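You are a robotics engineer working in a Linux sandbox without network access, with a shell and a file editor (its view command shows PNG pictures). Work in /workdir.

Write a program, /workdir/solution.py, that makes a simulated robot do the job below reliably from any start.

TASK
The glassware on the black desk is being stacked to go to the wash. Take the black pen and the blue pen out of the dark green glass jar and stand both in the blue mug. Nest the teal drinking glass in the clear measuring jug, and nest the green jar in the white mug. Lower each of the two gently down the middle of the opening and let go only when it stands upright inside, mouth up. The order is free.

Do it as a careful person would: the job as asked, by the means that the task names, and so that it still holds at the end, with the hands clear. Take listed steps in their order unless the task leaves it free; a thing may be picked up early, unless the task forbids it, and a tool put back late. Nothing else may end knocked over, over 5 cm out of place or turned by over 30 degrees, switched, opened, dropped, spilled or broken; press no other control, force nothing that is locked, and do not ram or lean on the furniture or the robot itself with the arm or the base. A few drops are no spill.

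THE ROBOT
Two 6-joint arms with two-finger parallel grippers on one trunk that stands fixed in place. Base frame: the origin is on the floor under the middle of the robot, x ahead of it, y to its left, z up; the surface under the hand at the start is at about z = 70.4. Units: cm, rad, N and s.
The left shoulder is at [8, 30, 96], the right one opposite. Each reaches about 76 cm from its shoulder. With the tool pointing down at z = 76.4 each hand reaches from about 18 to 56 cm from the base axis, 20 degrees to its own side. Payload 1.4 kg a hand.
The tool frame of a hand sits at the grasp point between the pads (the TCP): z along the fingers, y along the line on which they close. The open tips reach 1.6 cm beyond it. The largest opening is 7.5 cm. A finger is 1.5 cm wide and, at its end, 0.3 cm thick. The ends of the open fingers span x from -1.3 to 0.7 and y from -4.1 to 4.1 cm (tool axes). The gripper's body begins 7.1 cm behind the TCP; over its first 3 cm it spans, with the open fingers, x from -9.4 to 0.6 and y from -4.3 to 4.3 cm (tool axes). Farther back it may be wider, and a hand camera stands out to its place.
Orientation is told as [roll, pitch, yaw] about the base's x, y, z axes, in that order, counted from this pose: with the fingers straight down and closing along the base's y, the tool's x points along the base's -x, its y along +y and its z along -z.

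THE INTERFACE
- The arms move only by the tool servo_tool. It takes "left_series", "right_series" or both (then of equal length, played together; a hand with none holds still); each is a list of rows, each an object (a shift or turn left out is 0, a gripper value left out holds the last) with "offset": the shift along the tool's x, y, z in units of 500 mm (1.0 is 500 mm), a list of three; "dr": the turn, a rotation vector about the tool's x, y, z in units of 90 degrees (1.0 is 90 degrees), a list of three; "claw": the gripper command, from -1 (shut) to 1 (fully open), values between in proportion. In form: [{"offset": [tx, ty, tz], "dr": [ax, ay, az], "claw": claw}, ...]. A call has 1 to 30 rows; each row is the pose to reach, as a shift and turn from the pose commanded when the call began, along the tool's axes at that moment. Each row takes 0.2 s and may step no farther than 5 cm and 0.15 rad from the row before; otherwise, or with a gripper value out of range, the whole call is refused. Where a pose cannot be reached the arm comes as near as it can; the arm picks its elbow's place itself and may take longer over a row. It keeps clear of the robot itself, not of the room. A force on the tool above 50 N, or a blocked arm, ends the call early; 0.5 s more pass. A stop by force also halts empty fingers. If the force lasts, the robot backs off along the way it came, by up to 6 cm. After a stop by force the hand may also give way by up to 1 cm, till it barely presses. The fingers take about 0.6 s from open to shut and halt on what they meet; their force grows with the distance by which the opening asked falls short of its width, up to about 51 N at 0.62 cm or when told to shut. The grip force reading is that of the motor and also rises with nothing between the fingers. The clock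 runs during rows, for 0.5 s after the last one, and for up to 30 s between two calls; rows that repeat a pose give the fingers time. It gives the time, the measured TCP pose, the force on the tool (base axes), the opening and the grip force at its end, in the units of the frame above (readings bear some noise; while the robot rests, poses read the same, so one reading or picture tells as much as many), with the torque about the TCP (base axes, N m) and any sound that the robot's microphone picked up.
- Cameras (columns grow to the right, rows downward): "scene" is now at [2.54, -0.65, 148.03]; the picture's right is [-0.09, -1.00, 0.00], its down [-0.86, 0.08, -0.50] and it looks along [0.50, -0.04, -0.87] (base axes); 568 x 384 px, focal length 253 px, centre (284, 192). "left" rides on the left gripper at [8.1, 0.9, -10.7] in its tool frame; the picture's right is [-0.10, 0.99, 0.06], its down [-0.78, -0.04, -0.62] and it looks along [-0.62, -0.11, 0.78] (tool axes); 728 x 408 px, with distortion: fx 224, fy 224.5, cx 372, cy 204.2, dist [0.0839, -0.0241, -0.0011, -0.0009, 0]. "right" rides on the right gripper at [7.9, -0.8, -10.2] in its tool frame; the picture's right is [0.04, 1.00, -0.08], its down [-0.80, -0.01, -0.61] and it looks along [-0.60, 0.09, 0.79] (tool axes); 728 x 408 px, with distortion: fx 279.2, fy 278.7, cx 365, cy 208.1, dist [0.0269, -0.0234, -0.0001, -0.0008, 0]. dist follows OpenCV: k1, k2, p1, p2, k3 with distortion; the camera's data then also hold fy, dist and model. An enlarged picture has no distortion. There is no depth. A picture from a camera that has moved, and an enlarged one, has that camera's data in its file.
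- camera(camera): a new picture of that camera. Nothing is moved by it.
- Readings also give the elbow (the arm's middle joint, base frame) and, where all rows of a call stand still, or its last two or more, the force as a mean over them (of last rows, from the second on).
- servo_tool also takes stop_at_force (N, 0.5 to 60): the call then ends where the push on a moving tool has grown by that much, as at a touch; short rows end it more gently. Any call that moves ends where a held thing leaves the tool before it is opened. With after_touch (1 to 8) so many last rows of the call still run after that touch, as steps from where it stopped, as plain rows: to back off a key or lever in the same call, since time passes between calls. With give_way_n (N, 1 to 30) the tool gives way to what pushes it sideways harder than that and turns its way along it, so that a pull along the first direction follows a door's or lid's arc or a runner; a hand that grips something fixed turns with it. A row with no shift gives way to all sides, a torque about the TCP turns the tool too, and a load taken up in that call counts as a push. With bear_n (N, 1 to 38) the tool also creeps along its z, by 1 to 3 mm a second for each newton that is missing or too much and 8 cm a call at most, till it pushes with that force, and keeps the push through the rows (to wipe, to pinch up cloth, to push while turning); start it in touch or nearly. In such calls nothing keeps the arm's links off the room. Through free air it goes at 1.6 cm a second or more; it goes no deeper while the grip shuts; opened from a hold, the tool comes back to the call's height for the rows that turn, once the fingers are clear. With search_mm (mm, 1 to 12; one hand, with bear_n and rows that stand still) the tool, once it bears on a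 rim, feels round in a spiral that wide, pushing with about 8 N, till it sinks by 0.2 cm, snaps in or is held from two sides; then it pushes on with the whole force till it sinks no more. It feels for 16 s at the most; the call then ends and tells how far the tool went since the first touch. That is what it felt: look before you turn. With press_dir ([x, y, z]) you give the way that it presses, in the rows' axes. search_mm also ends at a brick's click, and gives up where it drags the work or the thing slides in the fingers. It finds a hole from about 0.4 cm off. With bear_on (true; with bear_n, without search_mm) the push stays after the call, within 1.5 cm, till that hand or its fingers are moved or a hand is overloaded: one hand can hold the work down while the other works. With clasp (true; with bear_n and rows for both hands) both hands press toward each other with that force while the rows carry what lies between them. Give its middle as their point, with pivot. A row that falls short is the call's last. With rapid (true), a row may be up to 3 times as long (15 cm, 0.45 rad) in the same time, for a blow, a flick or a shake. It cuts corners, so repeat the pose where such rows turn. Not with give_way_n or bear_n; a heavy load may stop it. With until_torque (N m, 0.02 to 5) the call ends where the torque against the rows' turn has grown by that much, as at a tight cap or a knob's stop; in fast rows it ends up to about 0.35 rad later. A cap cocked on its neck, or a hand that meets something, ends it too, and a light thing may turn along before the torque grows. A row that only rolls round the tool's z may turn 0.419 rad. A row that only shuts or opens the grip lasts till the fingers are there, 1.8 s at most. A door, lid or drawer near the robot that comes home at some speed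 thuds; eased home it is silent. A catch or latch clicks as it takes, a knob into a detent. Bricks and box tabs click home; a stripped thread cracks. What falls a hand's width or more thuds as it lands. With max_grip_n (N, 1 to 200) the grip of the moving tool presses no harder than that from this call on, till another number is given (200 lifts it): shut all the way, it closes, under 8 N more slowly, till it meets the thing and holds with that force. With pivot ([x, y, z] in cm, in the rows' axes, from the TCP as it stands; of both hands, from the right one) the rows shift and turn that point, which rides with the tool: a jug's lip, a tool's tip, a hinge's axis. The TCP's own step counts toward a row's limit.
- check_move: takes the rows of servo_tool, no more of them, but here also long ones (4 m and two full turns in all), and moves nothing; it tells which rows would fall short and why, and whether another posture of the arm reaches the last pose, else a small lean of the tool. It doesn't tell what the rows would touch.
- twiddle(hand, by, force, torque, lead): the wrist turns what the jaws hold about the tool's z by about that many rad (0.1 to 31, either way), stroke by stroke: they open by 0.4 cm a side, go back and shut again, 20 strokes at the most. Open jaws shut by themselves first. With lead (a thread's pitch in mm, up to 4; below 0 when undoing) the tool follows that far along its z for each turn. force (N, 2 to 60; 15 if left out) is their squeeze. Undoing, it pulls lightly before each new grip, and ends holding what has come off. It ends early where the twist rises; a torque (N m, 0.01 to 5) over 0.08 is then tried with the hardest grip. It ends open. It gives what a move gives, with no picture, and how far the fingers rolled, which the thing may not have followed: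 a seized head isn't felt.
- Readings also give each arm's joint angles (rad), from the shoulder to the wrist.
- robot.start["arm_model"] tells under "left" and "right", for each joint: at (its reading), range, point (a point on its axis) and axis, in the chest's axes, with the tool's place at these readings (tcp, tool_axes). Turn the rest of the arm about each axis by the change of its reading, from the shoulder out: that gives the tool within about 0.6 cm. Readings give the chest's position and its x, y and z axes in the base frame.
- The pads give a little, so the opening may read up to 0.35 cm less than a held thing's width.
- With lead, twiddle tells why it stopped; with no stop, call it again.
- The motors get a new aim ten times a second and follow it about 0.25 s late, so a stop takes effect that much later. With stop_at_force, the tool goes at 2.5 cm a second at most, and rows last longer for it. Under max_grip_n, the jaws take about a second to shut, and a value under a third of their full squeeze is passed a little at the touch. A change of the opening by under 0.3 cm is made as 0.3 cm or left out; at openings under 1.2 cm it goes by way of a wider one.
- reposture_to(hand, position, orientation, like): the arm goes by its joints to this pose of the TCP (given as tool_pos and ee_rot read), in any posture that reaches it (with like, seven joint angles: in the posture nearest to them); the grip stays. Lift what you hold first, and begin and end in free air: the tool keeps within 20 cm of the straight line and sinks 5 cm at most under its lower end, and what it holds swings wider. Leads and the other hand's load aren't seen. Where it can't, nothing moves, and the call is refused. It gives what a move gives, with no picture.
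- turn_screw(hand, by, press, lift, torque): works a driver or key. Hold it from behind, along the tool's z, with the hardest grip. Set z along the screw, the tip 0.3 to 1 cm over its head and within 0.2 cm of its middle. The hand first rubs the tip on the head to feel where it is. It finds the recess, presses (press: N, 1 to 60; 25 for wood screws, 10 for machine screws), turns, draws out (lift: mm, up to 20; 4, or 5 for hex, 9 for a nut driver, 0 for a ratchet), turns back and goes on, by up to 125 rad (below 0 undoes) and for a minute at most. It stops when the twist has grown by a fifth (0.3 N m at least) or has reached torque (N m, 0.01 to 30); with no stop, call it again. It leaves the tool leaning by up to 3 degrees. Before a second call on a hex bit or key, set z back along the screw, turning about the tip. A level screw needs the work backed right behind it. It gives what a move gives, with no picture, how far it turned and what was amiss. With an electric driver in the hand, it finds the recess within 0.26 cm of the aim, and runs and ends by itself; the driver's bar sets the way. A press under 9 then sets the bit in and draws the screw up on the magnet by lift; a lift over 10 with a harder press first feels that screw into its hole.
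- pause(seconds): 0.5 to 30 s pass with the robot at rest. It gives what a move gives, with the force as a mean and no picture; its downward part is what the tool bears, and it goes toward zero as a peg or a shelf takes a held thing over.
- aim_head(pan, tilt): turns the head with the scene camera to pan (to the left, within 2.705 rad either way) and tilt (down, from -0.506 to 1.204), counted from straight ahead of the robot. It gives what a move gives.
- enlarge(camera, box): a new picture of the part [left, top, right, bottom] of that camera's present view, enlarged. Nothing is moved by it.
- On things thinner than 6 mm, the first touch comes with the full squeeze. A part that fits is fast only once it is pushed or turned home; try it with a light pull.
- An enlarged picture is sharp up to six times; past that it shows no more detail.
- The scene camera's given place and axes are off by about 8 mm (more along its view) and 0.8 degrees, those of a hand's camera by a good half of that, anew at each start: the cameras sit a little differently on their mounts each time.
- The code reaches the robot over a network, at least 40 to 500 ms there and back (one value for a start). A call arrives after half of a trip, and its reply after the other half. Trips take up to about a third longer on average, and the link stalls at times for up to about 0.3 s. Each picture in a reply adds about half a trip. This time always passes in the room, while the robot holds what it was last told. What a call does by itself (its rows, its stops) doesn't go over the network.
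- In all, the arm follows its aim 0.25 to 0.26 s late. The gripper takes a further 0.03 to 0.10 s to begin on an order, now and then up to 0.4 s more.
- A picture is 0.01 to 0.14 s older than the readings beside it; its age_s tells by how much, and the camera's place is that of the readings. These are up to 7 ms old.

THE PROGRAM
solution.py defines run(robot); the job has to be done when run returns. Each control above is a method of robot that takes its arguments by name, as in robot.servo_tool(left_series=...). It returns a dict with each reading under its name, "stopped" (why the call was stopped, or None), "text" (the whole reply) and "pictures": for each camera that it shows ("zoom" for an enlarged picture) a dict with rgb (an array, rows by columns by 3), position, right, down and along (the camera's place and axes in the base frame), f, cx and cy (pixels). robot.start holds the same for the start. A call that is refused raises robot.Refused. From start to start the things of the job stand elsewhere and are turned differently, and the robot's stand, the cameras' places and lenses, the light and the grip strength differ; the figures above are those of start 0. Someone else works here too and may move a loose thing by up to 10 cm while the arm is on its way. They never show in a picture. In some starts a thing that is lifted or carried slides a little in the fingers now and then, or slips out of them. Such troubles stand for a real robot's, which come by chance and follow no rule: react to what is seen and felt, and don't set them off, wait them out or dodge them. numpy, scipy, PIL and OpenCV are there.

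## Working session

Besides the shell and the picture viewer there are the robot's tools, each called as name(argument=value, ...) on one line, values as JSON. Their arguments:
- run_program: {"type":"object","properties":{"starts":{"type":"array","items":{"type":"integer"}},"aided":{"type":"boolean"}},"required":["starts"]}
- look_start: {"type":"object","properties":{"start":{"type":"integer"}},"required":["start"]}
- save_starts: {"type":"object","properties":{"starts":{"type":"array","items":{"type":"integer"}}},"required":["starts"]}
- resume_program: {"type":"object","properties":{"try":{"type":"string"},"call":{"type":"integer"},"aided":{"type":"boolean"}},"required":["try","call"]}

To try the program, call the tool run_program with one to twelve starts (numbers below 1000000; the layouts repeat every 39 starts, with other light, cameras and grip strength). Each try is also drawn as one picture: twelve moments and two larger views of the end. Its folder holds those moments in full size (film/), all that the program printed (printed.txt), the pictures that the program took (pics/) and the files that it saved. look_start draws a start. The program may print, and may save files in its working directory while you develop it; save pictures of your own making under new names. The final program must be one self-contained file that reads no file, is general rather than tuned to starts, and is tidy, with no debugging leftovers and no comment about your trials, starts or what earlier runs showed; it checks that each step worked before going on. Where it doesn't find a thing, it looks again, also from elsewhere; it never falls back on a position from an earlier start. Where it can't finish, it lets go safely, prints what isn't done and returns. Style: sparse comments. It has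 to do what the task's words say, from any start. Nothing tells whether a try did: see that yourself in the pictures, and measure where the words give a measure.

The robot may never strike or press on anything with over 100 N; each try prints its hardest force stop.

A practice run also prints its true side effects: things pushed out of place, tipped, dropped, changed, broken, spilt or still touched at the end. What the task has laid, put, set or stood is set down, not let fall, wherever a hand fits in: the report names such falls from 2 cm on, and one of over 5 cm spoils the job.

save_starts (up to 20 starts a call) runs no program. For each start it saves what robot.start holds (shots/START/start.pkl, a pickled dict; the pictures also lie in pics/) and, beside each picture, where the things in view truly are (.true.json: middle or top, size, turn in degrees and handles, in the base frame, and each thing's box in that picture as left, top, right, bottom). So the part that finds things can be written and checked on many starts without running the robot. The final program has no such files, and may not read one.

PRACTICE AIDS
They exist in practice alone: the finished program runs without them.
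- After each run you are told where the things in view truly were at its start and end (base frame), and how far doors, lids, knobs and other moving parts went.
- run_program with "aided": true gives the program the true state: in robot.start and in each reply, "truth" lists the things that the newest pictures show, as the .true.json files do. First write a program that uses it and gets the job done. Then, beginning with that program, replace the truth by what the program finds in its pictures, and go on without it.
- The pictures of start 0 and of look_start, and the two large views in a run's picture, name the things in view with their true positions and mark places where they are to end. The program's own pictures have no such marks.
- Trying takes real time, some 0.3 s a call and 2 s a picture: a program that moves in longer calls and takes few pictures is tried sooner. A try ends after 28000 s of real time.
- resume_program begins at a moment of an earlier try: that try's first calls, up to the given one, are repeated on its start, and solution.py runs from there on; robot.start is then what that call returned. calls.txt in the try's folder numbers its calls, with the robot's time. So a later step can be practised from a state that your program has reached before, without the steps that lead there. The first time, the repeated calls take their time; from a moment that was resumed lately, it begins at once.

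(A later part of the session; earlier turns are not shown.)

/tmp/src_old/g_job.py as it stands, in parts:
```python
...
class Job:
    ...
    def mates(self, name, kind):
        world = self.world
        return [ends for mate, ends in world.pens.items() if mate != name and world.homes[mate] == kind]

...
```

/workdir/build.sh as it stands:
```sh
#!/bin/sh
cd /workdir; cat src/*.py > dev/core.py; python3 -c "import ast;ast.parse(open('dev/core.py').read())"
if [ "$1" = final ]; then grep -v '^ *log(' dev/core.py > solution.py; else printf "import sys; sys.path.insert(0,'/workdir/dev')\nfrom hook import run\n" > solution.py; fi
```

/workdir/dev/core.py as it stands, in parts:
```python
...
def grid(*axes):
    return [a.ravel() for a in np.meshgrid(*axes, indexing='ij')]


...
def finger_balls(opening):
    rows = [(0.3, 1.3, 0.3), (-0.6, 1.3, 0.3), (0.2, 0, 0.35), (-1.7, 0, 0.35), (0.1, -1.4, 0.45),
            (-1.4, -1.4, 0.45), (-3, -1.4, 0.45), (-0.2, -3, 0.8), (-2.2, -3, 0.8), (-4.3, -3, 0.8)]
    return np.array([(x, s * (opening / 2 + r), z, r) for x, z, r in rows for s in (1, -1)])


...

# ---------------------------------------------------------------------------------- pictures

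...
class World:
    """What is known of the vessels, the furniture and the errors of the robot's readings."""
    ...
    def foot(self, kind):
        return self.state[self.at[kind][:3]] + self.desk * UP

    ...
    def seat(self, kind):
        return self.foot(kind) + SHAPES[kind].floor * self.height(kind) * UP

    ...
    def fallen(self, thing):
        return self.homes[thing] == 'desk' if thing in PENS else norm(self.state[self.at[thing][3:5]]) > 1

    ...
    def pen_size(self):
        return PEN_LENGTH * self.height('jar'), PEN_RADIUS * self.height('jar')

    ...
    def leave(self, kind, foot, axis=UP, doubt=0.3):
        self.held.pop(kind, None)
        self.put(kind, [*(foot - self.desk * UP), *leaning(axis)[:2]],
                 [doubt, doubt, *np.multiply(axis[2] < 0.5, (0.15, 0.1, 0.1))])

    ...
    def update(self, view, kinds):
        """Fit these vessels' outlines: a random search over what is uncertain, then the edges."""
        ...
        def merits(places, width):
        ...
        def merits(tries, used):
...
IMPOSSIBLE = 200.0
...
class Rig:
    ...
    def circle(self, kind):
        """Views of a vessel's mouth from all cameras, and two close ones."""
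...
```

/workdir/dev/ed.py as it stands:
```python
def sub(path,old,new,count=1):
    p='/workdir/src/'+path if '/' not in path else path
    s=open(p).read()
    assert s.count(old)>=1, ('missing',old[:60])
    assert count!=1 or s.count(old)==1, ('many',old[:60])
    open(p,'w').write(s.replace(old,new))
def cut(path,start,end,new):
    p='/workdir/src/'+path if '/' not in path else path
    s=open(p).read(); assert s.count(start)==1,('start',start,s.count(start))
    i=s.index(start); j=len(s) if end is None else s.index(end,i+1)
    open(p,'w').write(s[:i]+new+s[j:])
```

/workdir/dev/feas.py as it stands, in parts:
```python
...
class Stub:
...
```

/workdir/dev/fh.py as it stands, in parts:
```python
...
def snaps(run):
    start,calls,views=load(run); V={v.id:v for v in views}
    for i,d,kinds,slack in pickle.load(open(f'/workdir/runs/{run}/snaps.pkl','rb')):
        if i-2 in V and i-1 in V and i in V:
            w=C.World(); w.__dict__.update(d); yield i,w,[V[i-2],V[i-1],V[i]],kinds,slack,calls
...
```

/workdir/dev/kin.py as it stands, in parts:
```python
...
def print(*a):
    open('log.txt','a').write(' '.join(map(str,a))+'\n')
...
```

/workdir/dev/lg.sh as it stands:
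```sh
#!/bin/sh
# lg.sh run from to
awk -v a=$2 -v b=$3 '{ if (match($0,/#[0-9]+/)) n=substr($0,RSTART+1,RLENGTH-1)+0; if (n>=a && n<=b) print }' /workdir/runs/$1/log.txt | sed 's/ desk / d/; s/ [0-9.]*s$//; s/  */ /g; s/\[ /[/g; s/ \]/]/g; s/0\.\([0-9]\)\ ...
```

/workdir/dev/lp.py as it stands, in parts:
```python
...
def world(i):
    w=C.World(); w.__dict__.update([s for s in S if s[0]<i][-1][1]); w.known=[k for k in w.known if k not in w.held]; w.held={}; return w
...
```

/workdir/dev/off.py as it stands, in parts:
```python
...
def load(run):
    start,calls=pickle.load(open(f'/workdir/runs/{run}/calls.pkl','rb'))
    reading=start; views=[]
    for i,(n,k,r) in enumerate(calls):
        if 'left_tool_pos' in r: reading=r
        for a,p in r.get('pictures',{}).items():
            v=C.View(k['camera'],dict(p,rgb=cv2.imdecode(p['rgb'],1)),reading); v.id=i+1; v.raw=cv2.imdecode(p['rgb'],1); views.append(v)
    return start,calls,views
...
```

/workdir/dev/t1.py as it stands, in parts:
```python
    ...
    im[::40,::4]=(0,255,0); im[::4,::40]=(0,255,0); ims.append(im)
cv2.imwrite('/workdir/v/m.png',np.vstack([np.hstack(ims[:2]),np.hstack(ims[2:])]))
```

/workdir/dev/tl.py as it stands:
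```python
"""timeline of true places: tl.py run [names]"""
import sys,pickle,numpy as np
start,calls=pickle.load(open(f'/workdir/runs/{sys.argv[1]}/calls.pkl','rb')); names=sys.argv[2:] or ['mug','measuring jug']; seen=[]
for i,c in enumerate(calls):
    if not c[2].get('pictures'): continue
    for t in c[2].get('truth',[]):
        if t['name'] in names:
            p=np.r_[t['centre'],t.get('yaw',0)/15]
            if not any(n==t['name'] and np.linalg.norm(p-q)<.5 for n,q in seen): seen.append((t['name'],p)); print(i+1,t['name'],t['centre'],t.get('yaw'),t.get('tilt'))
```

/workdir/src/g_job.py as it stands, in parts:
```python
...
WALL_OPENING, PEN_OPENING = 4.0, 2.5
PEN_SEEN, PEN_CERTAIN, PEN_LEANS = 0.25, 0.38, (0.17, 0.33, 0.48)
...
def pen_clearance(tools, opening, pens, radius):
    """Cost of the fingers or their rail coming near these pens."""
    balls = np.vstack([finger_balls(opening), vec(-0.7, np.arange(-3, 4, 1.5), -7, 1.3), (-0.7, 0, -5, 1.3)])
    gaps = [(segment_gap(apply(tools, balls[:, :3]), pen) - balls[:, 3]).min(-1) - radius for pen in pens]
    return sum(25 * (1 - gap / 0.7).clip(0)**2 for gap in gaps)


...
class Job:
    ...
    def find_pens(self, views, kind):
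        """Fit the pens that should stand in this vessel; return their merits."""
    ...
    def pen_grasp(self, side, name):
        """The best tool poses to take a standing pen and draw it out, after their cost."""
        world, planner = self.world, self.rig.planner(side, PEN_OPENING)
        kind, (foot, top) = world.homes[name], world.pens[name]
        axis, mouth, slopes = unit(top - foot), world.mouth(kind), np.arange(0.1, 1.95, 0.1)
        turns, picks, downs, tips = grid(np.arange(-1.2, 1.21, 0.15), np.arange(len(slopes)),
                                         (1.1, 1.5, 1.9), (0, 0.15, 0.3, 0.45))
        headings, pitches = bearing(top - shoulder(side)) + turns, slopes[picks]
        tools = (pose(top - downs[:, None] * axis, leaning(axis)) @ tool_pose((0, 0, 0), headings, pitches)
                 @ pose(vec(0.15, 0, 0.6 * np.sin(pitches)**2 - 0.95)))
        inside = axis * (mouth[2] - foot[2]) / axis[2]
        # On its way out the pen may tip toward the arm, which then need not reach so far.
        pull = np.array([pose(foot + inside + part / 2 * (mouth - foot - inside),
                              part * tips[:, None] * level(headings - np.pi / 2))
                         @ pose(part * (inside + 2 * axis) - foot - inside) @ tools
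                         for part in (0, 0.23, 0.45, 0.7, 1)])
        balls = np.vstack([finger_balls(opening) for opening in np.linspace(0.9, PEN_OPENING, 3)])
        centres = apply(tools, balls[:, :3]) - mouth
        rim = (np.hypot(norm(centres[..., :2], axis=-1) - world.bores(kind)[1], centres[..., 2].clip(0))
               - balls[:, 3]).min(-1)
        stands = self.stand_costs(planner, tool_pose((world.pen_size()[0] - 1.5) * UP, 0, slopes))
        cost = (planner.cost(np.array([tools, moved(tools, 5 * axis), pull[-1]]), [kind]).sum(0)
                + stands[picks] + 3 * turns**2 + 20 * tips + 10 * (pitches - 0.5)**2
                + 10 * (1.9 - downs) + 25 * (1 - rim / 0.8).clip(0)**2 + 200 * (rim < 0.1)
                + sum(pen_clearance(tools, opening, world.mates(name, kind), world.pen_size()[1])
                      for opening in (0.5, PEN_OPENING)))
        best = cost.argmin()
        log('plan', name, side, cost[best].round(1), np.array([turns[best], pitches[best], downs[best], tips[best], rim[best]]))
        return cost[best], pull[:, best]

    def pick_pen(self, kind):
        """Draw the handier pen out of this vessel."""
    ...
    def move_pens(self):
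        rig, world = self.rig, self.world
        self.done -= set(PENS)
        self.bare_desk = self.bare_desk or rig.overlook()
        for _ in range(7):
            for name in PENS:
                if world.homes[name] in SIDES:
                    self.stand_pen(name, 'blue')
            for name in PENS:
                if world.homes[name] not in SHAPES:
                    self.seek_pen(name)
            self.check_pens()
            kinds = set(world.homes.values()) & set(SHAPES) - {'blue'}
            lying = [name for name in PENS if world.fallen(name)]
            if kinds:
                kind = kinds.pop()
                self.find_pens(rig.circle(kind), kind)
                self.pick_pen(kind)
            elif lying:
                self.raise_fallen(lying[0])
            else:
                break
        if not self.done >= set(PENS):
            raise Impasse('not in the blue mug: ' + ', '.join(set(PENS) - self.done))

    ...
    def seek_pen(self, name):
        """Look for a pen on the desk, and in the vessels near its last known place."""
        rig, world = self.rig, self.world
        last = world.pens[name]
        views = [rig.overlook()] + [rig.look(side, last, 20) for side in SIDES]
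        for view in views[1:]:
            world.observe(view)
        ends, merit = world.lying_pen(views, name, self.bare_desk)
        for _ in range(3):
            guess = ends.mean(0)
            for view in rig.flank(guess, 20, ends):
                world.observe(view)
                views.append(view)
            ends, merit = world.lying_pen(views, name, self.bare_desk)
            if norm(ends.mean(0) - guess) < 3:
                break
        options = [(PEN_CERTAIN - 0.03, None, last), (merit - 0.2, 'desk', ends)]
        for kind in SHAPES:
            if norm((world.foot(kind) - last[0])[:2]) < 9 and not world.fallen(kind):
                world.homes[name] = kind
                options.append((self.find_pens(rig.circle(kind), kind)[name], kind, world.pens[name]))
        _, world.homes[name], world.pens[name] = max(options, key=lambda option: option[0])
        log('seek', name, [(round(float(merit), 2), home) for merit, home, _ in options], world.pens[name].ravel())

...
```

```bash
cd /workdir/dev; export OMP_NUM_THREADS=1 OPENBLAS_NUM_THREADS=1; sh lg.sh 027_start31 140 330 170 | grep -v -e nudge -e 'obs #' -e route -e settled -e descend -e confirm -e 'plan jar' -e right | head -70; python3 tl.py 027_start31 pen | head -20; grep -h pulled ../runs/027*/log.txt
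```

```text
 . #142 stand 8.7 0.96 0.39 0.17
 pen #145 black pen 0.49 [48.75 16.77 82.22 50.83 17.52 95.43] lean 10 [(3.0, 4), (6.8, 13), (6.9, 12)]
 . #147 held pen 0.48918786919092455 [-0.07 0.15 0.2 0.01 0.15 -0.02] 1.02
 grip #157 left 2.5 -> 2.51 0.0
 grip #160 left 7.5 -> 7.5 0.0
 pen #161 black pen 0.53 [51.2 15.48 71.45 47.27 21.15 82.95] lean 31 [(12.2, 24), (11.2, 17), (8.4, 15)]
 pen #165 blue pen -0.36 [64.26 5.08 71.37 60.89 9.12 83.7] lean 23 [(-3.6, 10), (-4.0, 10), (-3.7, 10), (-3.9, 10), (-3.8, 10)]
 . #171 plan blue pen left 19.4 [1.2 0.6 1.1 0.15 0.56]
 pen #176 blue pen -0.28 [63.98 4.93 70.86 60.61 8.98 83.19] lean 23 [(-3.0, 9)]
 grip #182 left 0 -> 0.0 39.7
>> #182 the fingers missed the blue pen
 . #182 saved job
 grip #183 left 0 -> 0.0 39.4
 grip #184 left 1.5 -> 1.49 0.2
 grip #188 left 7.5 -> 7.5 0.1
 pen #190 black pen 0.55 [51.31 15.6 71.46 47.33 21.21 82.97] lean 31 [(13.5, 24), (11.7, 17), (6.9, 14)]
 pen #194 blue pen -0.36 [65.08 5.52 71.38 60.77 8.85 83.64] lean 24 [(-3.5, 10), (-4.0, 10), (-3.8, 10), (-3.6, 10), (-3.7, 10)]
 . #200 plan blue pen left 18.7 [0.75 0.4 1.1 0.15 0.53]
 pen #204 blue pen -0.26 [64.86 5.5 70.96 60.55 8.83 83.22] lean 24 [(-2.9, 9)]
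 grip #211 left 0 -> 0.0 0.1
>> #211 the fingers missed the blue pen
 . #211 saved job
 grip #212 left 0 -> 0.0 0.0
 grip #213 left 1.5 -> 1.49 0.1
 grip #217 left 7.5 -> 7.47 0.1
 pen #219 black pen 0.55 [51.28 15.5 71.48 47.34 21.18 82.98] lean 31 [(13.3, 24), (11.5, 17), (7.8, 15)]
 pen #223 blue pen -0.36 [65.03 5.45 71.4 60.85 8.88 83.68] lean 24 [(-3.5, 10), (-4.0, 10), (-3.7, 10), (-3.7, 10), (-3.7, 10)]
 . #229 plan blue pen left 18.8 [0.75 0.4 1.1 0.15 0.53]
 pen #234 blue pen -0.27 [64.81 5.46 70.97 60.63 8.88 83.25] lean 24 [(-3.0, 9)]
 grip #245 left 0 -> 0.0 39.1
>> #245 the fingers missed the blue pen
 . #245 saved job
 grip #246 left 0 -> 0.0 39.1
 grip #247 left 1.5 -> 1.49 0.2
 grip #251 left 7.5 -> 7.5 0.0
 pen #253 black pen 0.53 [51.28 15.5 71.51 47.34 21.2 83.] lean 31 [(13.5, 24), (11.1, 17), (6.4, 14)]
 pen #257 blue pen -0.36 [64.67 5.22 71.42 60.88 8.81 83.78] lean 23 [(-3.5, 10), (-4.1, 10), (-3.7, 10), (-3.8, 10), (-3.8, 10)]
 . #263 plan blue pen left 18.3 [0.75 0.4 1.1 0.15 0.55]
 pen #267 blue pen -0.28 [64.65 5.18 71.38 60.86 8.77 83.74] lean 23 [(-3.6, 10)]
 grip #276 left 0 -> 0.0 6.5
>> #276 the fingers missed the blue pen
 . #276 saved job
 grip #277 left 0 -> 0.0 6.4
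 grip #278 left 1.5 -> 1.49 0.1
 grip #282 left 7.5 -> 7.47 0.0
 . #309 held jar [29.35 -8.97 1.5] [-1.45 0.96 0.] [-0.04 -0.23 -0.16 -0.01 0. 10.74] 0.65
 . #317 held jar [-0.01 -0.37 9.64] [1.55 -0.14 0.] [0.56 0.18 -0.13 0.03 -0.04 10.74] 0.62
 . #321 held jar [0.04 -0.32 9.63] [1.59 -0.38 0.] [0.66 0.2 -0.12 0.03 -0.05 10.74] 0.62
 . #329 held jar [-0.11 -0.16 8.42] [-0.58 -0.05 0.] [0.74 0.15 -0.01 0.02 -0.05 10.74] 0.62
6 pen [62.7, 5.2, 78.0] -13.0 12
6 pen [63.7, 6.6, 77.9] -19.0 18
134 pen [63.0, 4.6, 80.3] -15.0 8
134 pen [63.0, 5.9, 79.9] -9.0 23
140 pen [62.0, 2.8, 89.6] -16.0 11
140 pen [62.0, 4.0, 89.2] -9.0 27
145 pen [50.6, 16.2, 88.5] 16.0 11
145 pen [49.7, 16.8, 87.9] 28.0 8
161 pen [49.5, 17.3, 77.0] 7.0 33
161 pen [48.8, 14.9, 76.9] 47.0 35
 . #145 pulled [-0.04 -0.02  0.01]
 . #198 pulled [-0.07 -0.03  0.  ]
 . #142 pulled [-0.05 -0.1   0.04]
 . #197 pulled [0.02 0.01 0.  ]
 . #136 pulled [ 0.1  -0.3  -0.05]
 . #143 pulled [0.18 0.49 0.  ]
 . #195 pulled [ 0.04  0.04 -0.04]
```

```bash
cd /workdir/dev; export OMP_NUM_THREADS=1 OPENBLAS_NUM_THREADS=1; sh lg.sh 027_start31 110 140 170 | grep -v -e nudge -e 'obs #' -e route -e confirm -e 'plan jar' -e right | head -70; sh lg.sh 027_start35 110 240 170 | grep -e ' pen' -e grip -e '>>' | grep -v -e right -e '7.5 ->'; R=../runs/027_start31/v; ls $R | tr '\n' ' ' | cut -c380-620; cat > raw.py <<'E'
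"""raw.py run cols width ids..."""
import pickle,cv2,numpy as np,sys
s,c=pickle.load(open(f'/workdir/runs/{sys.argv[1]}/calls.pkl','rb')); cols,w=int(sys.argv[2]),int(sys.argv[3]); ims=[]
for i in map(int,sys.argv[4:]):
    p=list(c[i-1][2]['pictures'].values())[0]; im=cv2.imdecode(p['rgb'],1)[...,::-1]
    im=cv2.resize((255*(im/255)**.65).astype(np.uint8),(w,w*408//728)).copy(); cv2.putText(im,str(i),(5,20),0,.7,(0,255,255)); ims.append(im)
ims+=[0*ims[0]]*(-len(ims)%cols)
cv2.imwrite('/workdir/v/m.png',np.vstack([np.hstack(ims[i:i+cols]) for i in range(0,len(ims),cols)]))
E
python3 raw.py 027_start31 3 560 125 135 136 141 142 147
```

```text
 pen #116 blue pen 0.70 [64.6 9.44 71.39 62.27 6.03 84.13] lean 18 [(10.5, 14), (9.2, 12), (10.3, 13), (10.1, 13), (10.4, 13)]
 pen #116 black pen 0.41 [62.96 7.77 71.39 62.36 4.79 84.43] lean 13 [(4.3, 12), (5.7, 12), (5.2, 12), (5.3, 12), (5.3, 12)]
 . #122 plan blue pen left 98.1 [0.6 0.8 1.1 0. 0.46]
 . #122 plan black pen left 95.3 [0.45 1.2 1.5 0.15 0.58]
 settled #123 left [0.13 -0.21 -0.33] [0.3 -0.1 -0.3] F [-7.9, 6.1, 1.9]
 pen #126 black pen 0.58 [62.95 7.72 71.53 62.35 4.74 84.57] lean 13 [(8.8, 12)]
 settled #127 left [-0.03 -0.03 0.11] [-0.1 -0. 0.1] F [-5.0, 3.8, 1.9]
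 . #128 descend [-0.05 0.07 -0.25] [0.12 -0.15 0.83] [3.4, -2.3, 0.2]
 . #129 descend [-0.08 -0.02 -0.02] [0.08 -0.2 0.96] [0.5, -0.7, 2.3]
 . #130 descend [0. -0.06 -0.08] [0.09 -0.26 0.89] [0.9, -0.8, 1.9]
 . #131 descend [-0.03 -0.04 -0.07] [0.07 -0.28 0.88] [3.5, -2.8, 0.5]
 settled #131 left [0.03 0.04 0.07] [0.1 0.1 0.1] F [3.5, -2.8, 0.5]
 grip #132 left 0 -> 1.08 23.5
 . #136 pulled [0.1 -0.3 -0.05]
 pen #118 blue pen 0.68 [50.54 58.45 72.03 50.26 61.19 85.32] lean 12 [(12.4, 17), (9.3, 13), (11.0, 15), (11.2, 15), (11.3, 15)]
 pen #118 black pen 0.61 [48.55 60.27 72.03 49.54 61.77 85.49] lean 8 [(9.7, 15), (2.4, 12), (9.1, 13), (10.1, 13), (11.2, 14)]
 . #124 plan blue pen left 106.5 [0.6 1.6 1.1 0. 1.24]
 . #124 plan black pen left 89.4 [0.3 1.1 1.1 0.15 1.19]
 pen #128 black pen 0.68 [48.51 60.36 72.15 49.51 61.86 85.6] lean 8 [(10.2, 12)]
 grip #139 left 0 -> 0.93 28.6
 pen #152 black pen 0.43 [40.73 42.25 82.9 43.79 42.56 96.13] lean 13 [(3.4, 10), (9.3, 15), (4.1, 8)]
 . #154 held pen 0.4322958598698787 [0.48 -0.12 -0.94 0.08 -0.12 -0.15] 0.93
 grip #164 left 2.5 -> 2.52 0.1
 pen #168 black pen 0.62 [41.81 42.65 72.13 44.32 42.58 85.46] lean 11 [(14.5, 23), (8.5, 13), (17.2, 24)]
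 pen #173 blue pen 0.68 [49.72 58.02 72.05 49.75 62.49 84.87] lean 19 [(12.0, 16), (10.0, 13), (9.0, 14), (10.5, 14), (10.0, 14)]
 . #179 plan blue pen left 46.2 [0.6 1.4 1.1 0.3 0.72]
 pen #183 blue pen 0.67 [49.7 58. 71.92 49.73 62.47 84.74] lean 19 [(9.3, 11)]
 grip #191 left 0 -> 0.87 30.6
 pen #199 black pen 0.59 [41.7 42.6 72.09 44.4 42.62 85.4] lean 11 [(14.9, 23), (8.0, 12), (0.0, 0)]
 pen #204 blue pen 0.68 [39.64 40.61 83. 42.61 46.81 94.72] lean 30 [(8.3, 11), (10.6, 14), (6.5, 8)]
 . #206 held pen 0.6802101412480503 [0.09 -0.01 -0.5 -0.07 -0.01 0.38] 0.9
 grip #214 left 2.5 -> 2.52 0.1
 pen #218 blue pen 0.64 [39.86 40.32 72.09 42.85 47.1 83.48] lean 33 [(13.1, 20), (9.3, 12), (13.7, 20)]
 pen #218 black pen 0.59 [41.5 42.45 72.09 44.41 42.67 85.36] lean 12 [(12.8, 22), (9.9, 13), (15.2, 24)]
.jpg 098.jpg 099.jpg 105.jpg 106.jpg 107.jpg 109.jpg 112.jpg 113.jpg 114.jpg 116.jpg 117.jpg 118.jpg 120.jpg 122.jpg 124.jpg 125.jpg 126.jpg 134.jpg 135.jpg 136.jpg 140.jpg 141.jpg 142.jpg 145.jpg 146.jpg 147.jpg 161.jpg 162.jpg 163.jpg 165.
```

View /workdir/v/m.png

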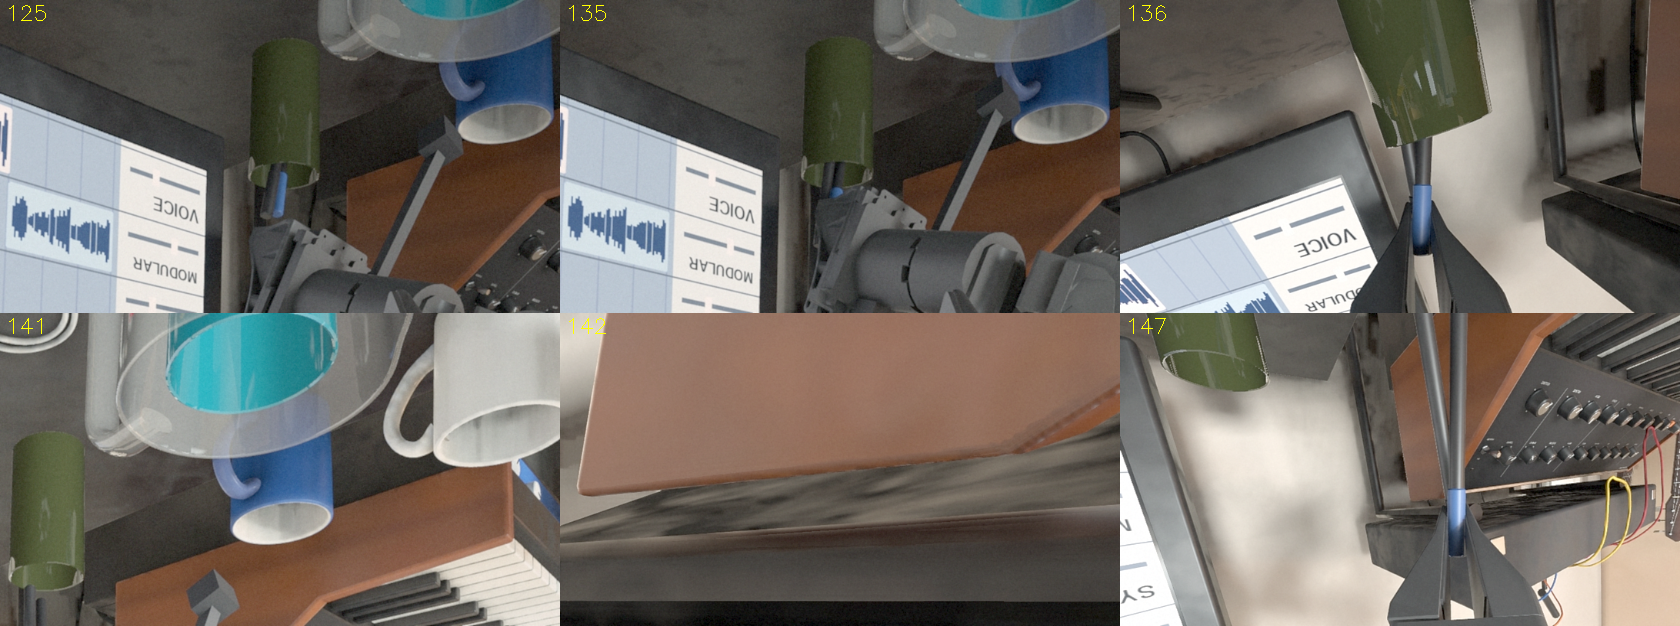

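```bash
cd /workdir/dev; export OMP_NUM_THREADS=1 OPENBLAS_NUM_THREADS=1; python3 - <<'E'
from ed import *
f='g_job.py'
sub(f,"""        balls = np.vstack([finger_balls(opening) for opening in np.linspace(0.9, PEN_OPENING, 3)])
""","""        openings, mates = np.linspace(0.9, PEN_OPENING, 3), world.mates(name, kind)
        crowding = np.max([pen_clearance(tools, opening, mates, world.pen_size()[1]) for opening in openings], 0)
        # Crowded pens wait until the jar is nested, since there the wrist can turn freely.
        crowding = 2 * crowding + IMPOSSIBLE * (crowding > 30) * (kind == 'jar' and not world.nested(kind))
        balls = np.vstack([finger_balls(opening) for opening in openings])
""")
sub(f,"""+ 200 * (rim < 0.1)
                + sum(pen_clearance(tools, opening, world.mates(name, kind), world.pen_size()[1])
                      for opening in (0.5, PEN_OPENING)))
""","""+ IMPOSSIBLE * (rim < 0.1) + crowding)
""")
sub(f,"downs[best], tips[best], rim[best]]))","downs[best], tips[best], rim[best], (crowding + 0 * rim)[best]]))")
sub(f,"""                self.find_pens(rig.circle(kind), kind)
                self.pick_pen(kind)
""","""                merits = self.find_pens(rig.circle(kind), kind)
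                if min(merits.values()) < PEN_SEEN:
                    self.seek_pen(min(merits, key=merits.get))
                else:
                    self.pick_pen(kind)
""")
sub(f,"""            if norm((world.foot(kind) - last[0])[:2]) < 9 and not world.fallen(kind):""",
"""            if (kind == 'blue' or norm((world.foot(kind) - last[0])[:2]) < 9) and not world.fallen(kind):""")
sub(f,"Look for a pen on the desk, and in the vessels near","Look for a pen on the desk, in the blue mug and in the vessels near")
E
cd ..; sh build.sh; cd dev; cat > pg.py <<'E'
"""pg.py runs: replan the first pen grasp from saved worlds, in place and nested"""
import sys,pickle,numpy as np,core as C,feas as F,copy
for run in sys.argv[1:]:
    try: sn=pickle.load(open(f'/workdir/runs/{run}/snaps.pkl','rb'))
    except Exception: continue
    d=next((s[1] for s in sn if len(s[1]['pens'])==2 and set(s[1]['homes'].values())=={'jar'}),None)
    if d is None: continue
    w=C.World(); w.__dict__.update(copy.deepcopy(d)); j=C.Job.__new__(C.Job); j.world=w; j.rig=F.Stub(w)
    a,b=w.pens.values(); line=f'{run} tops {C.norm(a[1]-b[1]):.1f}'
    for nested in (0,1):
        if nested:
            sh=w.seat('white')-w.foot('jar'); w.leave('jar',w.seat('white')); w.pens={k:v+sh for k,v in w.pens.items()}
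        F.OUT.clear(); [j.pen_grasp(s,n) for s in C.SIDES for n in C.PENS]; o=min(F.OUT,key=lambda o:o[3]); line+=f' | {o[1][:4]} {o[2][0]} {o[3]} {o[4]}'
    print(line,flush=True)
E
python3 pg.py $(cd ../runs; ls -d 027* *_start1 *_start19 *_start30 *_start28 *_start6 *_start36 | sort -r | awk -F_ '!s[$2]++')
```

```text
027_start35 tops 0.9 | blac l 318.4 [  0.3    1.1    1.1    0.15   1.19 286.72] | blac l 108.8 [-1.2   0.8   1.9   0.15  0.46 64.78]
027_start31 tops 1.3 | blac l 128.6 [-0.75  1.4   1.1   0.    1.12 55.17] | blac l 40.0 [-0.9   0.4   1.5   0.    0.82 32.2 ]
027_start26 tops 5.7 | blue l 13.9 [-0.45  0.9   1.9   0.    0.88  0.  ] | blac l 1.8 [-0.3   0.4   1.9   0.    0.86  0.  ]
027_start22 tops 5.9 | blue l 4.8 [-0.15  0.7   1.9   0.    0.52  0.  ] | blac l 0.4 [-0.3   0.4   1.9   0.    1.22  0.  ]
025_start28 tops 2.9 | blue r 30.7 [0.15 1.3  1.9  0.3  0.89 4.33] | blue l 0.1 [-0.15  0.5   1.9   0.    0.96  0.  ]
018_start36 tops 4.3 | blue l 19.5 [-0.3   1.2   1.9   0.15  1.23  0.  ] | blue l 1.7 [-0.    0.9   1.9   0.    1.16  0.  ]
018_start1 tops 6.8 | blac l 3.9 [0.3  0.8  1.9  0.   0.59 0.  ] | blac l 0.9 [-0.15  0.6   1.9   0.    0.66  0.  ]
017_start30 tops 5.0 | blue l 0.7 [0.3  0.6  1.9  0.   0.82 0.  ] | blac l 0.1 [-0.    0.6   1.9   0.    1.15  0.  ]
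016_start19 tops 4.9 | blac l 10.4 [0.3  1.3  1.9  0.   0.58 0.  ] | blue r 2.1 [0.15 0.9  1.9  0.   0.7  0.  ]
015_start6 tops 3.3 | blue l 17.4 [-0.3   1.3   1.9   0.15  1.48  0.  ] | blac l 4.0 [-0.    1.    1.9   0.    1.36  0.  ]
```

```bash
cd /workdir/dev; export OMP_NUM_THREADS=1 OPENBLAS_NUM_THREADS=1; python3 - <<'E'
from ed import *
f='g_job.py'
sub(f,"(crowding > 30)","(crowding > 20)")
sub(f,"turns, picks, downs, tips = grid(np.arange(-1.2, 1.21, 0.15)","turns, picks, downs, tips = grid(np.arange(-1.8, 1.81, 0.15)")
E
cd ..; sh build.sh; cd dev; time python3 pg.py 027_start31 027_start35
```

```text
027_start31 tops 1.3 | blac r 325.4 [ -0.6    1.1    1.5    0.15   0.56 292.64] | blac l 40.0 [-0.9   0.4   1.5   0.    0.82 32.2 ]
027_start35 tops 0.9 | blac l 318.4 [  0.3    1.1    1.1    0.15   1.19 286.72] | blac l 101.5 [ 1.5   0.5   1.9   0.    0.53 75.19]
real	0m9.353s
user	0m7.564s
sys	0m1.310s
```

run_program(starts=[70,74,27,29], aided=true)

```text
start 70: the program ran to its end; ended at 516 s after 408 calls; force stops 0; side effects: none; picture: runs/028_start70/film.png
truly, at the start (base frame, cm): pen middle [62.7, 5.2, 78.0], turned -13.0 degrees; mug middle [48.8, 14.1, 74.8], turned -82.0 degrees; pen middle [63.7, 6.6, 77.9], turned -19.0 degrees; drinking glass middle [38.2, -27.5, 76.9], turned 142.0 degrees; measuring jug middle [37.6, -8.4, 77.6], turned 5.0 degrees; pen jar middle [63.7, 6.6, 75.9], turned -13.0 degrees; mug middle [35.3, 14.9, 74.8], turned 0.0 degrees; synthesizer high a key middle [43.1, 30.3, 80.3], turned to -0.0 degrees (shut 0.0, open 4.0); synthesizer high b key middle [43.1, 28.1, 80.3], turned to -0.0 degrees (shut 0.0, open 4.0); synthesizer high g key middle [43.2, 32.6, 80.3], turned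 to -0.0 degrees (shut 0.0, open 4.0); synthesizer high f key middle [43.3, 34.8, 80.3], turned to -0.0 degrees (shut 0.0, open 4.0); synthesizer high a sharp key middle [47.2, 29.1, 81.2], turned to -0.0 degrees (shut 0.0, open 4.0); synthesizer high g sharp key middle [47.3, 31.3, 81.2], turned to -0.0 degrees (shut 0.0, open 4.0); synthesizer high f sharp key middle [47.3, 33.5, 81.2], turned to -0.0 degrees (shut 0.0, open 4.0); synthesizer high e key middle [43.4, 37.1, 80.3], turned to -0.0 degrees (shut 0.0, open 4.0); synthesizer high d key middle [43.5, 39.3, 80.3], turned to -0.0 degrees (shut 0.0, open 4.0)
truly, at the end (base frame, cm): pen middle [49.4, 13.3, 77.7], turned -42.0 degrees; mug middle [49.3, 14.0, 74.8], turned -81.0 degrees; pen middle [51.3, 14.6, 77.8], turned 26.0 degrees; drinking glass middle [36.3, -8.4, 77.3], turned 164.0 degrees; measuring jug middle [37.6, -8.4, 77.6], turned 5.0 degrees; pen jar middle [32.4, 14.5, 76.5], turned -38.0 degrees; mug middle [34.0, 14.6, 74.8], turned 2.0 degrees; synthesizer high b key middle [43.1, 28.1, 80.3], turned to -0.0 degrees (shut 0.0, open 4.0); synthesizer high a key middle [43.1, 30.3, 80.3], turned to -0.0 degrees (shut 0.0, open 4.0); synthesizer high g key middle [43.2, 32.6, 80.3], turned to -0.0 degrees (shut 0.0, open 4.0); synthesizer high a sharp key middle [47.2, 29.1, 81.2], turned to -0.0 degrees (shut 0.0, open 4.0); synthesizer high f key middle [43.3, 34.8, 80.3], turned to -0.0 degrees (shut 0.0, open 4.0); synthesizer high g sharp key middle [47.3, 31.3, 81.2], turned to -0.0 degrees (shut 0.0, open 4.0); synthesizer high e key middle [43.4, 37.1, 80.3], turned to -0.0 degrees (shut 0.0, open 4.0); synthesizer high f sharp key middle [47.3, 33.5, 81.2], turned to -0.0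 degrees (shut 0.0, open 4.0); synthesizer high d key middle [43.5, 39.3, 80.3], turned to -0.0 degrees (shut 0.0, open 4.0)
truly, parts that move: synthesizer high a key turns from 0 (shut) to 4 (open) degrees: -0 at the start, -0 to -0 on the way, -0 at the end; synthesizer high b key turns from 0 (shut) to 4 (open) degrees: -0 at the start, -0 to -0 on the way, -0 at the end; synthesizer high g key turns from 0 (shut) to 4 (open) degrees: -0 at the start, -0 to -0 on the way, -0 at the end; synthesizer high f key turns from 0 (shut) to 4 (open) degrees: -0 at the start, -0 to -0 on the way, -0 at the end; synthesizer high a sharp key turns from 0 (shut) to 4 (open) degrees: -0 at the start, -0 to -0 on the way, -0 at the end; synthesizer high g sharp key turns from 0 (shut) to 4 (open) degrees: -0 at the start, -0 to -0 on the way, -0 at the end; synthesizer high f sharp key turns from 0 (shut) to 4 (open) degrees: -0 at the start, -0 to -0 on the way, -0 at the end; synthesizer high e key turns from 0 (shut) to 4 (open) degrees: -0 at the start, -0 to -0 on the way, -0 at the end
>> #121 the black pen is out of reach
>> #203 lost sight of the green jar in the hand
>> #408 Done.

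start 74: the program ran to its end; ended at 576 s after 413 calls; force stops 0; side effects: none; picture: runs/028_start74/film.png
truly, at the start (base frame, cm): pen middle [48.4, 60.8, 78.3], turned -18.0 degrees; mug middle [39.0, 41.5, 75.1], turned -140.0 degrees; pen middle [50.1, 60.0, 78.3], turned -13.0 degrees; drinking glass middle [51.0, 8.7, 77.4], turned -53.0 degrees; measuring jug middle [37.6, 24.1, 78.1], turned 44.0 degrees; pen jar middle [48.6, 59.2, 76.2], turned -18.0 degrees; mug middle [25.1, 44.9, 75.1], turned -158.0 degrees; synthesizer high a key middle [17.7, 56.5, 80.7], turned to -0.0 degrees (shut 0.0, open 4.0); synthesizer high b key middle [19.1, 54.7, 80.7], turned to -0.0 degrees (shut 0.0, open 4.0); synthesizer high g key middle [16.3, 58.3, 80.7], turned to -0.0 degrees (shut 0.0, open 4.0); synthesizer high f key middle [14.8, 60.0, 80.7], turned to -0.0 degrees (shut 0.0, open 4.0); synthesizer high a sharp key middle [21.6, 58.1, 81.6], turned to -0.0 degrees (shut 0.0, open 4.0); synthesizer high g sharp key middle [20.2, 59.9, 81.6], turned to -0.0 degrees (shut 0.0, open 4.0); synthesizer high f sharp key middle [18.8, 61.7, 81.6], turned to -0.0 degrees (shut 0.0, open 4.0); synthesizer high e key middle [13.4, 61.8, 80.7], turned to -0.0 degrees (shut 0.0, open 4.0); synthesizer high d key middle [12.0, 63.6, 80.7], turned to -0.0 degrees (shut 0.0, open 4.0)
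truly, at the end (base frame, cm): pen middle [39.9, 41.7, 77.3], turned 36.0 degrees; mug middle [39.5, 41.6, 75.1], turned -140.0 degrees; pen middle [41.9, 43.3, 77.3], turned -88.0 degrees; drinking glass middle [36.4, 23.0, 77.8], turned -41.0 degrees; measuring jug middle [37.6, 24.1, 78.1], turned 44.0 degrees; pen jar middle [26.8, 45.9, 76.9], turned 48.0 degrees; mug middle [25.4, 45.1, 75.1], turned -153.0 degrees; synthesizer high b key middle [19.1, 54.7, 80.7], turned to -0.0 degrees (shut 0.0, open 4.0); synthesizer high a sharp key middle [21.6, 58.1, 81.6], turned to -0.0 degrees (shut 0.0, open 4.0); synthesizer high a key middle [17.7, 56.5, 80.7], turned to -0.0 degrees (shut 0.0, open 4.0); synthesizer volume knob middle [26.0, 63.8, 85.4], turned to 0.0 degrees (shut 0.0, open 270.0); synthesizer high g sharp key middle [20.2, 59.9, 81.6], turned to -0.0 degrees (shut 0.0, open 4.0); synthesizer high g key middle [16.3, 58.3, 80.7], turned to -0.0 degrees (shut 0.0, open 4.0); synthesizer high f sharp key middle [18.8, 61.7, 81.6], turned to -0.0 degrees (shut 0.0, open 4.0); synthesizer high f key middle [14.8, 60.0, 80.7], turned to -0.0 degrees (shut 0.0, open 4.0); synthesizer high e key middle [13.4, 61.8, 80.7], turned to -0.0 degrees (shut 0.0, open 4.0)
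truly, parts that move: synthesizer high a key turns from 0 (shut) to 4 (open) degrees: -0 at the start, -0 to -0 on the way, -0 at the end; synthesizer high b key turns from 0 (shut) to 4 (open) degrees: -0 at the start, -0 to -0 on the way, -0 at the end; synthesizer high g key turns from 0 (shut) to 4 (open) degrees: -0 at the start, -0 to -0 on the way, -0 at the end; synthesizer high f key turns from 0 (shut) to 4 (open) degrees: -0 at the start, -0 to -0 on the way, -0 at the end; synthesizer high a sharp key turns from 0 (shut) to 4 (open) degrees: -0 at the start, -0 to -0 on the way, -0 at the end; synthesizer high g sharp key turns from 0 (shut) to 4 (open) degrees: -0 at the start, -0 to -0 on the way, -0 at the end; synthesizer high f sharp key turns from 0 (shut) to 4 (open) degrees: -0 at the start, -0 to -0 on the way, -0 at the end; synthesizer high e key turns from 0 (shut) to 4 (open) degrees: -0 at the start, -0 to -0 on the way, -0 at the end
e tool; the commanded 
>> #156 stopped in row 5 (left hand): the held thing left the tool; the commanded pose is 
>> #173 the left arm fell short
>> #194 the fingers missed the green jar
>> #413 Done.

start 27: the program ran to its end; ended at 461 s after 327 calls; force stops 0; side effects: none; picture: runs/028_start27/film.png
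truly, at the start (base frame, cm): pen middle [73.1, 11.1, 88.6], turned 130.0 degrees; mug middle [54.5, 6.0, 84.6], turned 94.0 degrees; pen middle [70.0, 9.6, 88.6], turned -9.0 degrees; drinking glass middle [43.8, -26.9, 86.7], turned -36.0 degrees; measuring jug middle [38.1, -10.5, 87.5], turned 1.0 degrees; pen jar middle [72.6, 9.4, 86.0], turned -4.0 degrees; mug middle [35.6, 16.0, 84.6], turned 116.0 degrees; note pad middle [49.9, -35.9, 80.2], turned -52.0 degrees; synthesizer high f key middle [42.0, 38.8, 90.7], turned to -0.0 degrees (shut 0.0, open 4.0); synthesizer high g key middle [41.9, 36.2, 90.7], turned to -0.0 degrees (shut 0.0, open 4.0); synthesizer high e key middle [42.0, 41.3, 90.7], turned to -0.0 degrees (shut 0.0, open 4.0); synthesizer high a key middle [41.9, 33.7, 90.7], turned to -0.0 degrees (shut 0.0, open 4.0); synthesizer high d key middle [42.0, 43.9, 90.7], turned to -0.0 degrees (shut 0.0, open 4.0); synthesizer high b key middle [41.9, 31.1, 90.7], turned to -0.0 degrees (shut 0.0, open 4.0); studio rack phantom switch middle [38.9, 37.7, 77.3], turned to -0.0 degrees (shut 0.0, open 50.0); synthesizer high c key middle [42.1, 46.5, 90.7], turned to -0.0 degrees (shut 0.0, open 4.0)
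truly, at the end (base frame, cm): pen middle [55.6, 5.8, 87.6], turned -180.0 degrees; mug middle [54.5, 6.0, 84.6], turned 94.0 degrees; pen middle [56.0, 3.3, 87.3], turned -20.0 degrees; drinking glass middle [36.5, -10.5, 87.1], turned -7.0 degrees; measuring jug middle [38.1, -10.5, 87.5], turned 1.0 degrees; pen jar middle [36.5, 14.3, 86.7], turned -28.0 degrees; mug middle [35.6, 16.0, 84.6], turned 116.0 degrees; synthesizer high b key middle [41.9, 31.1, 90.7], turned to -0.0 degrees (shut 0.0, open 4.0); synthesizer high a key middle [41.9, 33.7, 90.7], turned to -0.0 degrees (shut 0.0, open 4.0); synthesizer high g key middle [41.9, 36.2, 90.7], turned to -0.0 degrees (shut 0.0, open 4.0); synthesizer high f key middle [42.0, 38.8, 90.7], turned to -0.0 degrees (shut 0.0, open 4.0); synthesizer high a sharp key middle [46.5, 32.3, 91.7], turned to -0.0 degrees (shut 0.0, open 4.0); synthesizer high g sharp key middle [46.6, 34.9, 91.7], turned to -0.0 degrees (shut 0.0, open 4.0); synthesizer high e key middle [42.0, 41.3, 90.7], turned to -0.0 degrees (shut 0.0, open 4.0); synthesizer high f sharp key middle [46.6, 37.5, 91.7], turned to -0.0 degrees (shut 0.0, open 4.0); synthesizer high d key middle [42.0, 43.9, 90.7], turned to -0.0 degrees (shut 0.0, open 4.0)
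truly, parts that move: synthesizer high f key turns from 0 (shut) to 4 (open) degrees: -0 at the start, -0 to -0 on the way, -0 at the end; synthesizer high g key turns from 0 (shut) to 4 (open) degrees: -0 at the start, -0 to -0 on the way, -0 at the end; synthesizer high e key turns from 0 (shut) to 4 (open) degrees: -0 at the start, -0 to -0 on the way, -0 at the end; synthesizer high a key turns from 0 (shut) to 4 (open) degrees: -0 at the start, -0 to -0 on the way, -0 at the end; synthesizer high d key turns from 0 (shut) to 4 (open) degrees: -0 at the start, -0 to -0 on the way, -0 at the end; synthesizer high b key turns from 0 (shut) to 4 (open) degrees: -0 at the start, -0 to -0 on the way, -0 at the end; studio rack phantom switch turns from 0 (shut) to 50 (open) degrees: -0 at the start, -0 to -0 on the way, -0 at the end; synthesizer high c key turns from 0 (shut) to 4 (open) degrees: -0 at the start, -0 to -0 on the way, -0 at the end
>> #327 Done.

start 29: the program ran to its end; ended at 441 s after 256 calls; force stops 0; side effects: pen jar is still touched; picture: runs/028_start29/film.png
truly, at the start (base frame, cm): pen middle [69.4, 1.1, 80.6], turned 160.0 degrees; mug middle [56.3, -0.3, 76.8], turned -124.0 degrees; pen middle [72.1, 3.1, 80.6], turned 37.0 degrees; drinking glass middle [41.5, -34.9, 78.2], turned -31.0 degrees; measuring jug middle [42.6, -15.8, 78.9], turned 172.0 degrees; pen jar middle [70.6, 1.9, 78.1], turned -176.0 degrees; mug middle [40.1, 1.6, 76.8], turned -165.0 degrees; synthesizer high e key middle [49.4, 30.1, 81.9], turned to -0.0 degrees (shut 0.0, open 4.0); synthesizer high f key middle [49.3, 27.8, 81.9], turned to -0.0 degrees (shut 0.0, open 4.0); synthesizer high d key middle [49.6, 32.4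, 81.9], turned to -0.0 degrees (shut 0.0, open 4.0); synthesizer high g key middle [49.1, 25.5, 81.9], turned to -0.0 degrees (shut 0.0, open 4.0); synthesizer high c key middle [49.8, 34.7, 81.9], turned to -0.0 degrees (shut 0.0, open 4.0); synthesizer high a key middle [49.0, 23.2, 81.9], turned to -0.0 degrees (shut 0.0, open 4.0); synthesizer mid b key middle [49.9, 37.0, 81.9], turned to -0.0 degrees (shut 0.0, open 4.0); synthesizer high b key middle [48.8, 20.9, 81.9], turned to -0.0 degrees (shut 0.0, open 4.0); synthesizer high d sharp key middle [53.7, 31.0, 82.8], turned to -0.0 degrees (shut 0.0, open 4.0)
truly, at the end (base frame, cm): pen middle [58.5, -1.5, 80.3], turned 138.0 degrees; mug middle [56.4, -0.4, 76.8], turned -124.0 degrees; pen middle [57.1, -1.7, 80.3], turned 0.0 degrees; drinking glass middle [44.2, -15.8, 78.6], turned -10.0 degrees; measuring jug middle [42.6, -15.8, 78.9], turned 172.0 degrees; pen jar middle [70.8, 2.0, 78.4], turned 138.0 degrees; mug middle [40.1, 1.6, 76.8], turned -165.0 degrees; coiled data cable middle [58.6, -15.5, 72.0]; synthesizer tempo knob middle [65.4, 23.4, 90.7], turned to 0.0 degrees (shut 0.0, open 270.0); synthesizer volume knob middle [60.2, 23.0, 86.6], turned to 0.0 degrees (shut 0.0, open 270.0); synthesizer high a sharp key middle [53.0, 21.8, 82.8], turned to -0.0 degrees (shut 0.0, open 4.0); modular synth pan knob middle [81.2, 15.1, 106.4], turned to 135.0 degrees (shut 0.0, open 270.0); synthesizer spread knob middle [65.7, 27.9, 90.7], turned to 270.0 degrees (shut 0.0, open 270.0); synthesizer high g sharp key middle [53.2, 24.1, 82.8], turned to -0.0 degrees (shut 0.0, open 4.0); synthesizer high b key middle [48.8, 20.9, 81.9], turned to -0.0 degrees (shut 0.0, open 4.0); synthesizer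 release knob middle [60.7, 29.0, 86.6], turned to 0.0 degrees (shut 0.0, open 270.0)
truly, parts that move: synthesizer high e key turns from 0 (shut) to 4 (open) degrees: -0 at the start, -0 to -0 on the way, -0 at the end; synthesizer high f key turns from 0 (shut) to 4 (open) degrees: -0 at the start, -0 to -0 on the way, -0 at the end; synthesizer high d key turns from 0 (shut) to 4 (open) degrees: -0 at the start, -0 to -0 on the way, -0 at the end; synthesizer high g key turns from 0 (shut) to 4 (open) degrees: -0 at the start, -0 to -0 on the way, -0 at the end; synthesizer high c key turns from 0 (shut) to 4 (open) degrees: -0 at the start, -0 to -0 on the way, -0 at the end; synthesizer high a key turns from 0 (shut) to 4 (open) degrees: -0 at the start, -0 to -0 on the way, -0 at the end; synthesizer mid b key turns from 0 (shut) to 4 (open) degrees: -0 at the start, -0 to -0 on the way, -0 at the end; synthesizer high b key turns from 0 (shut) to 4 (open) degrees: -0 at the start, -0 to -0 on the way, -0 at the end
m fell short
>> #252 the left arm fell short
>> #253 the left arm fell short
>> #254 the left arm fell short
>> #255 the left arm fell short
>> #256 the left arm fell short
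>> #256 Not done: green jar
```

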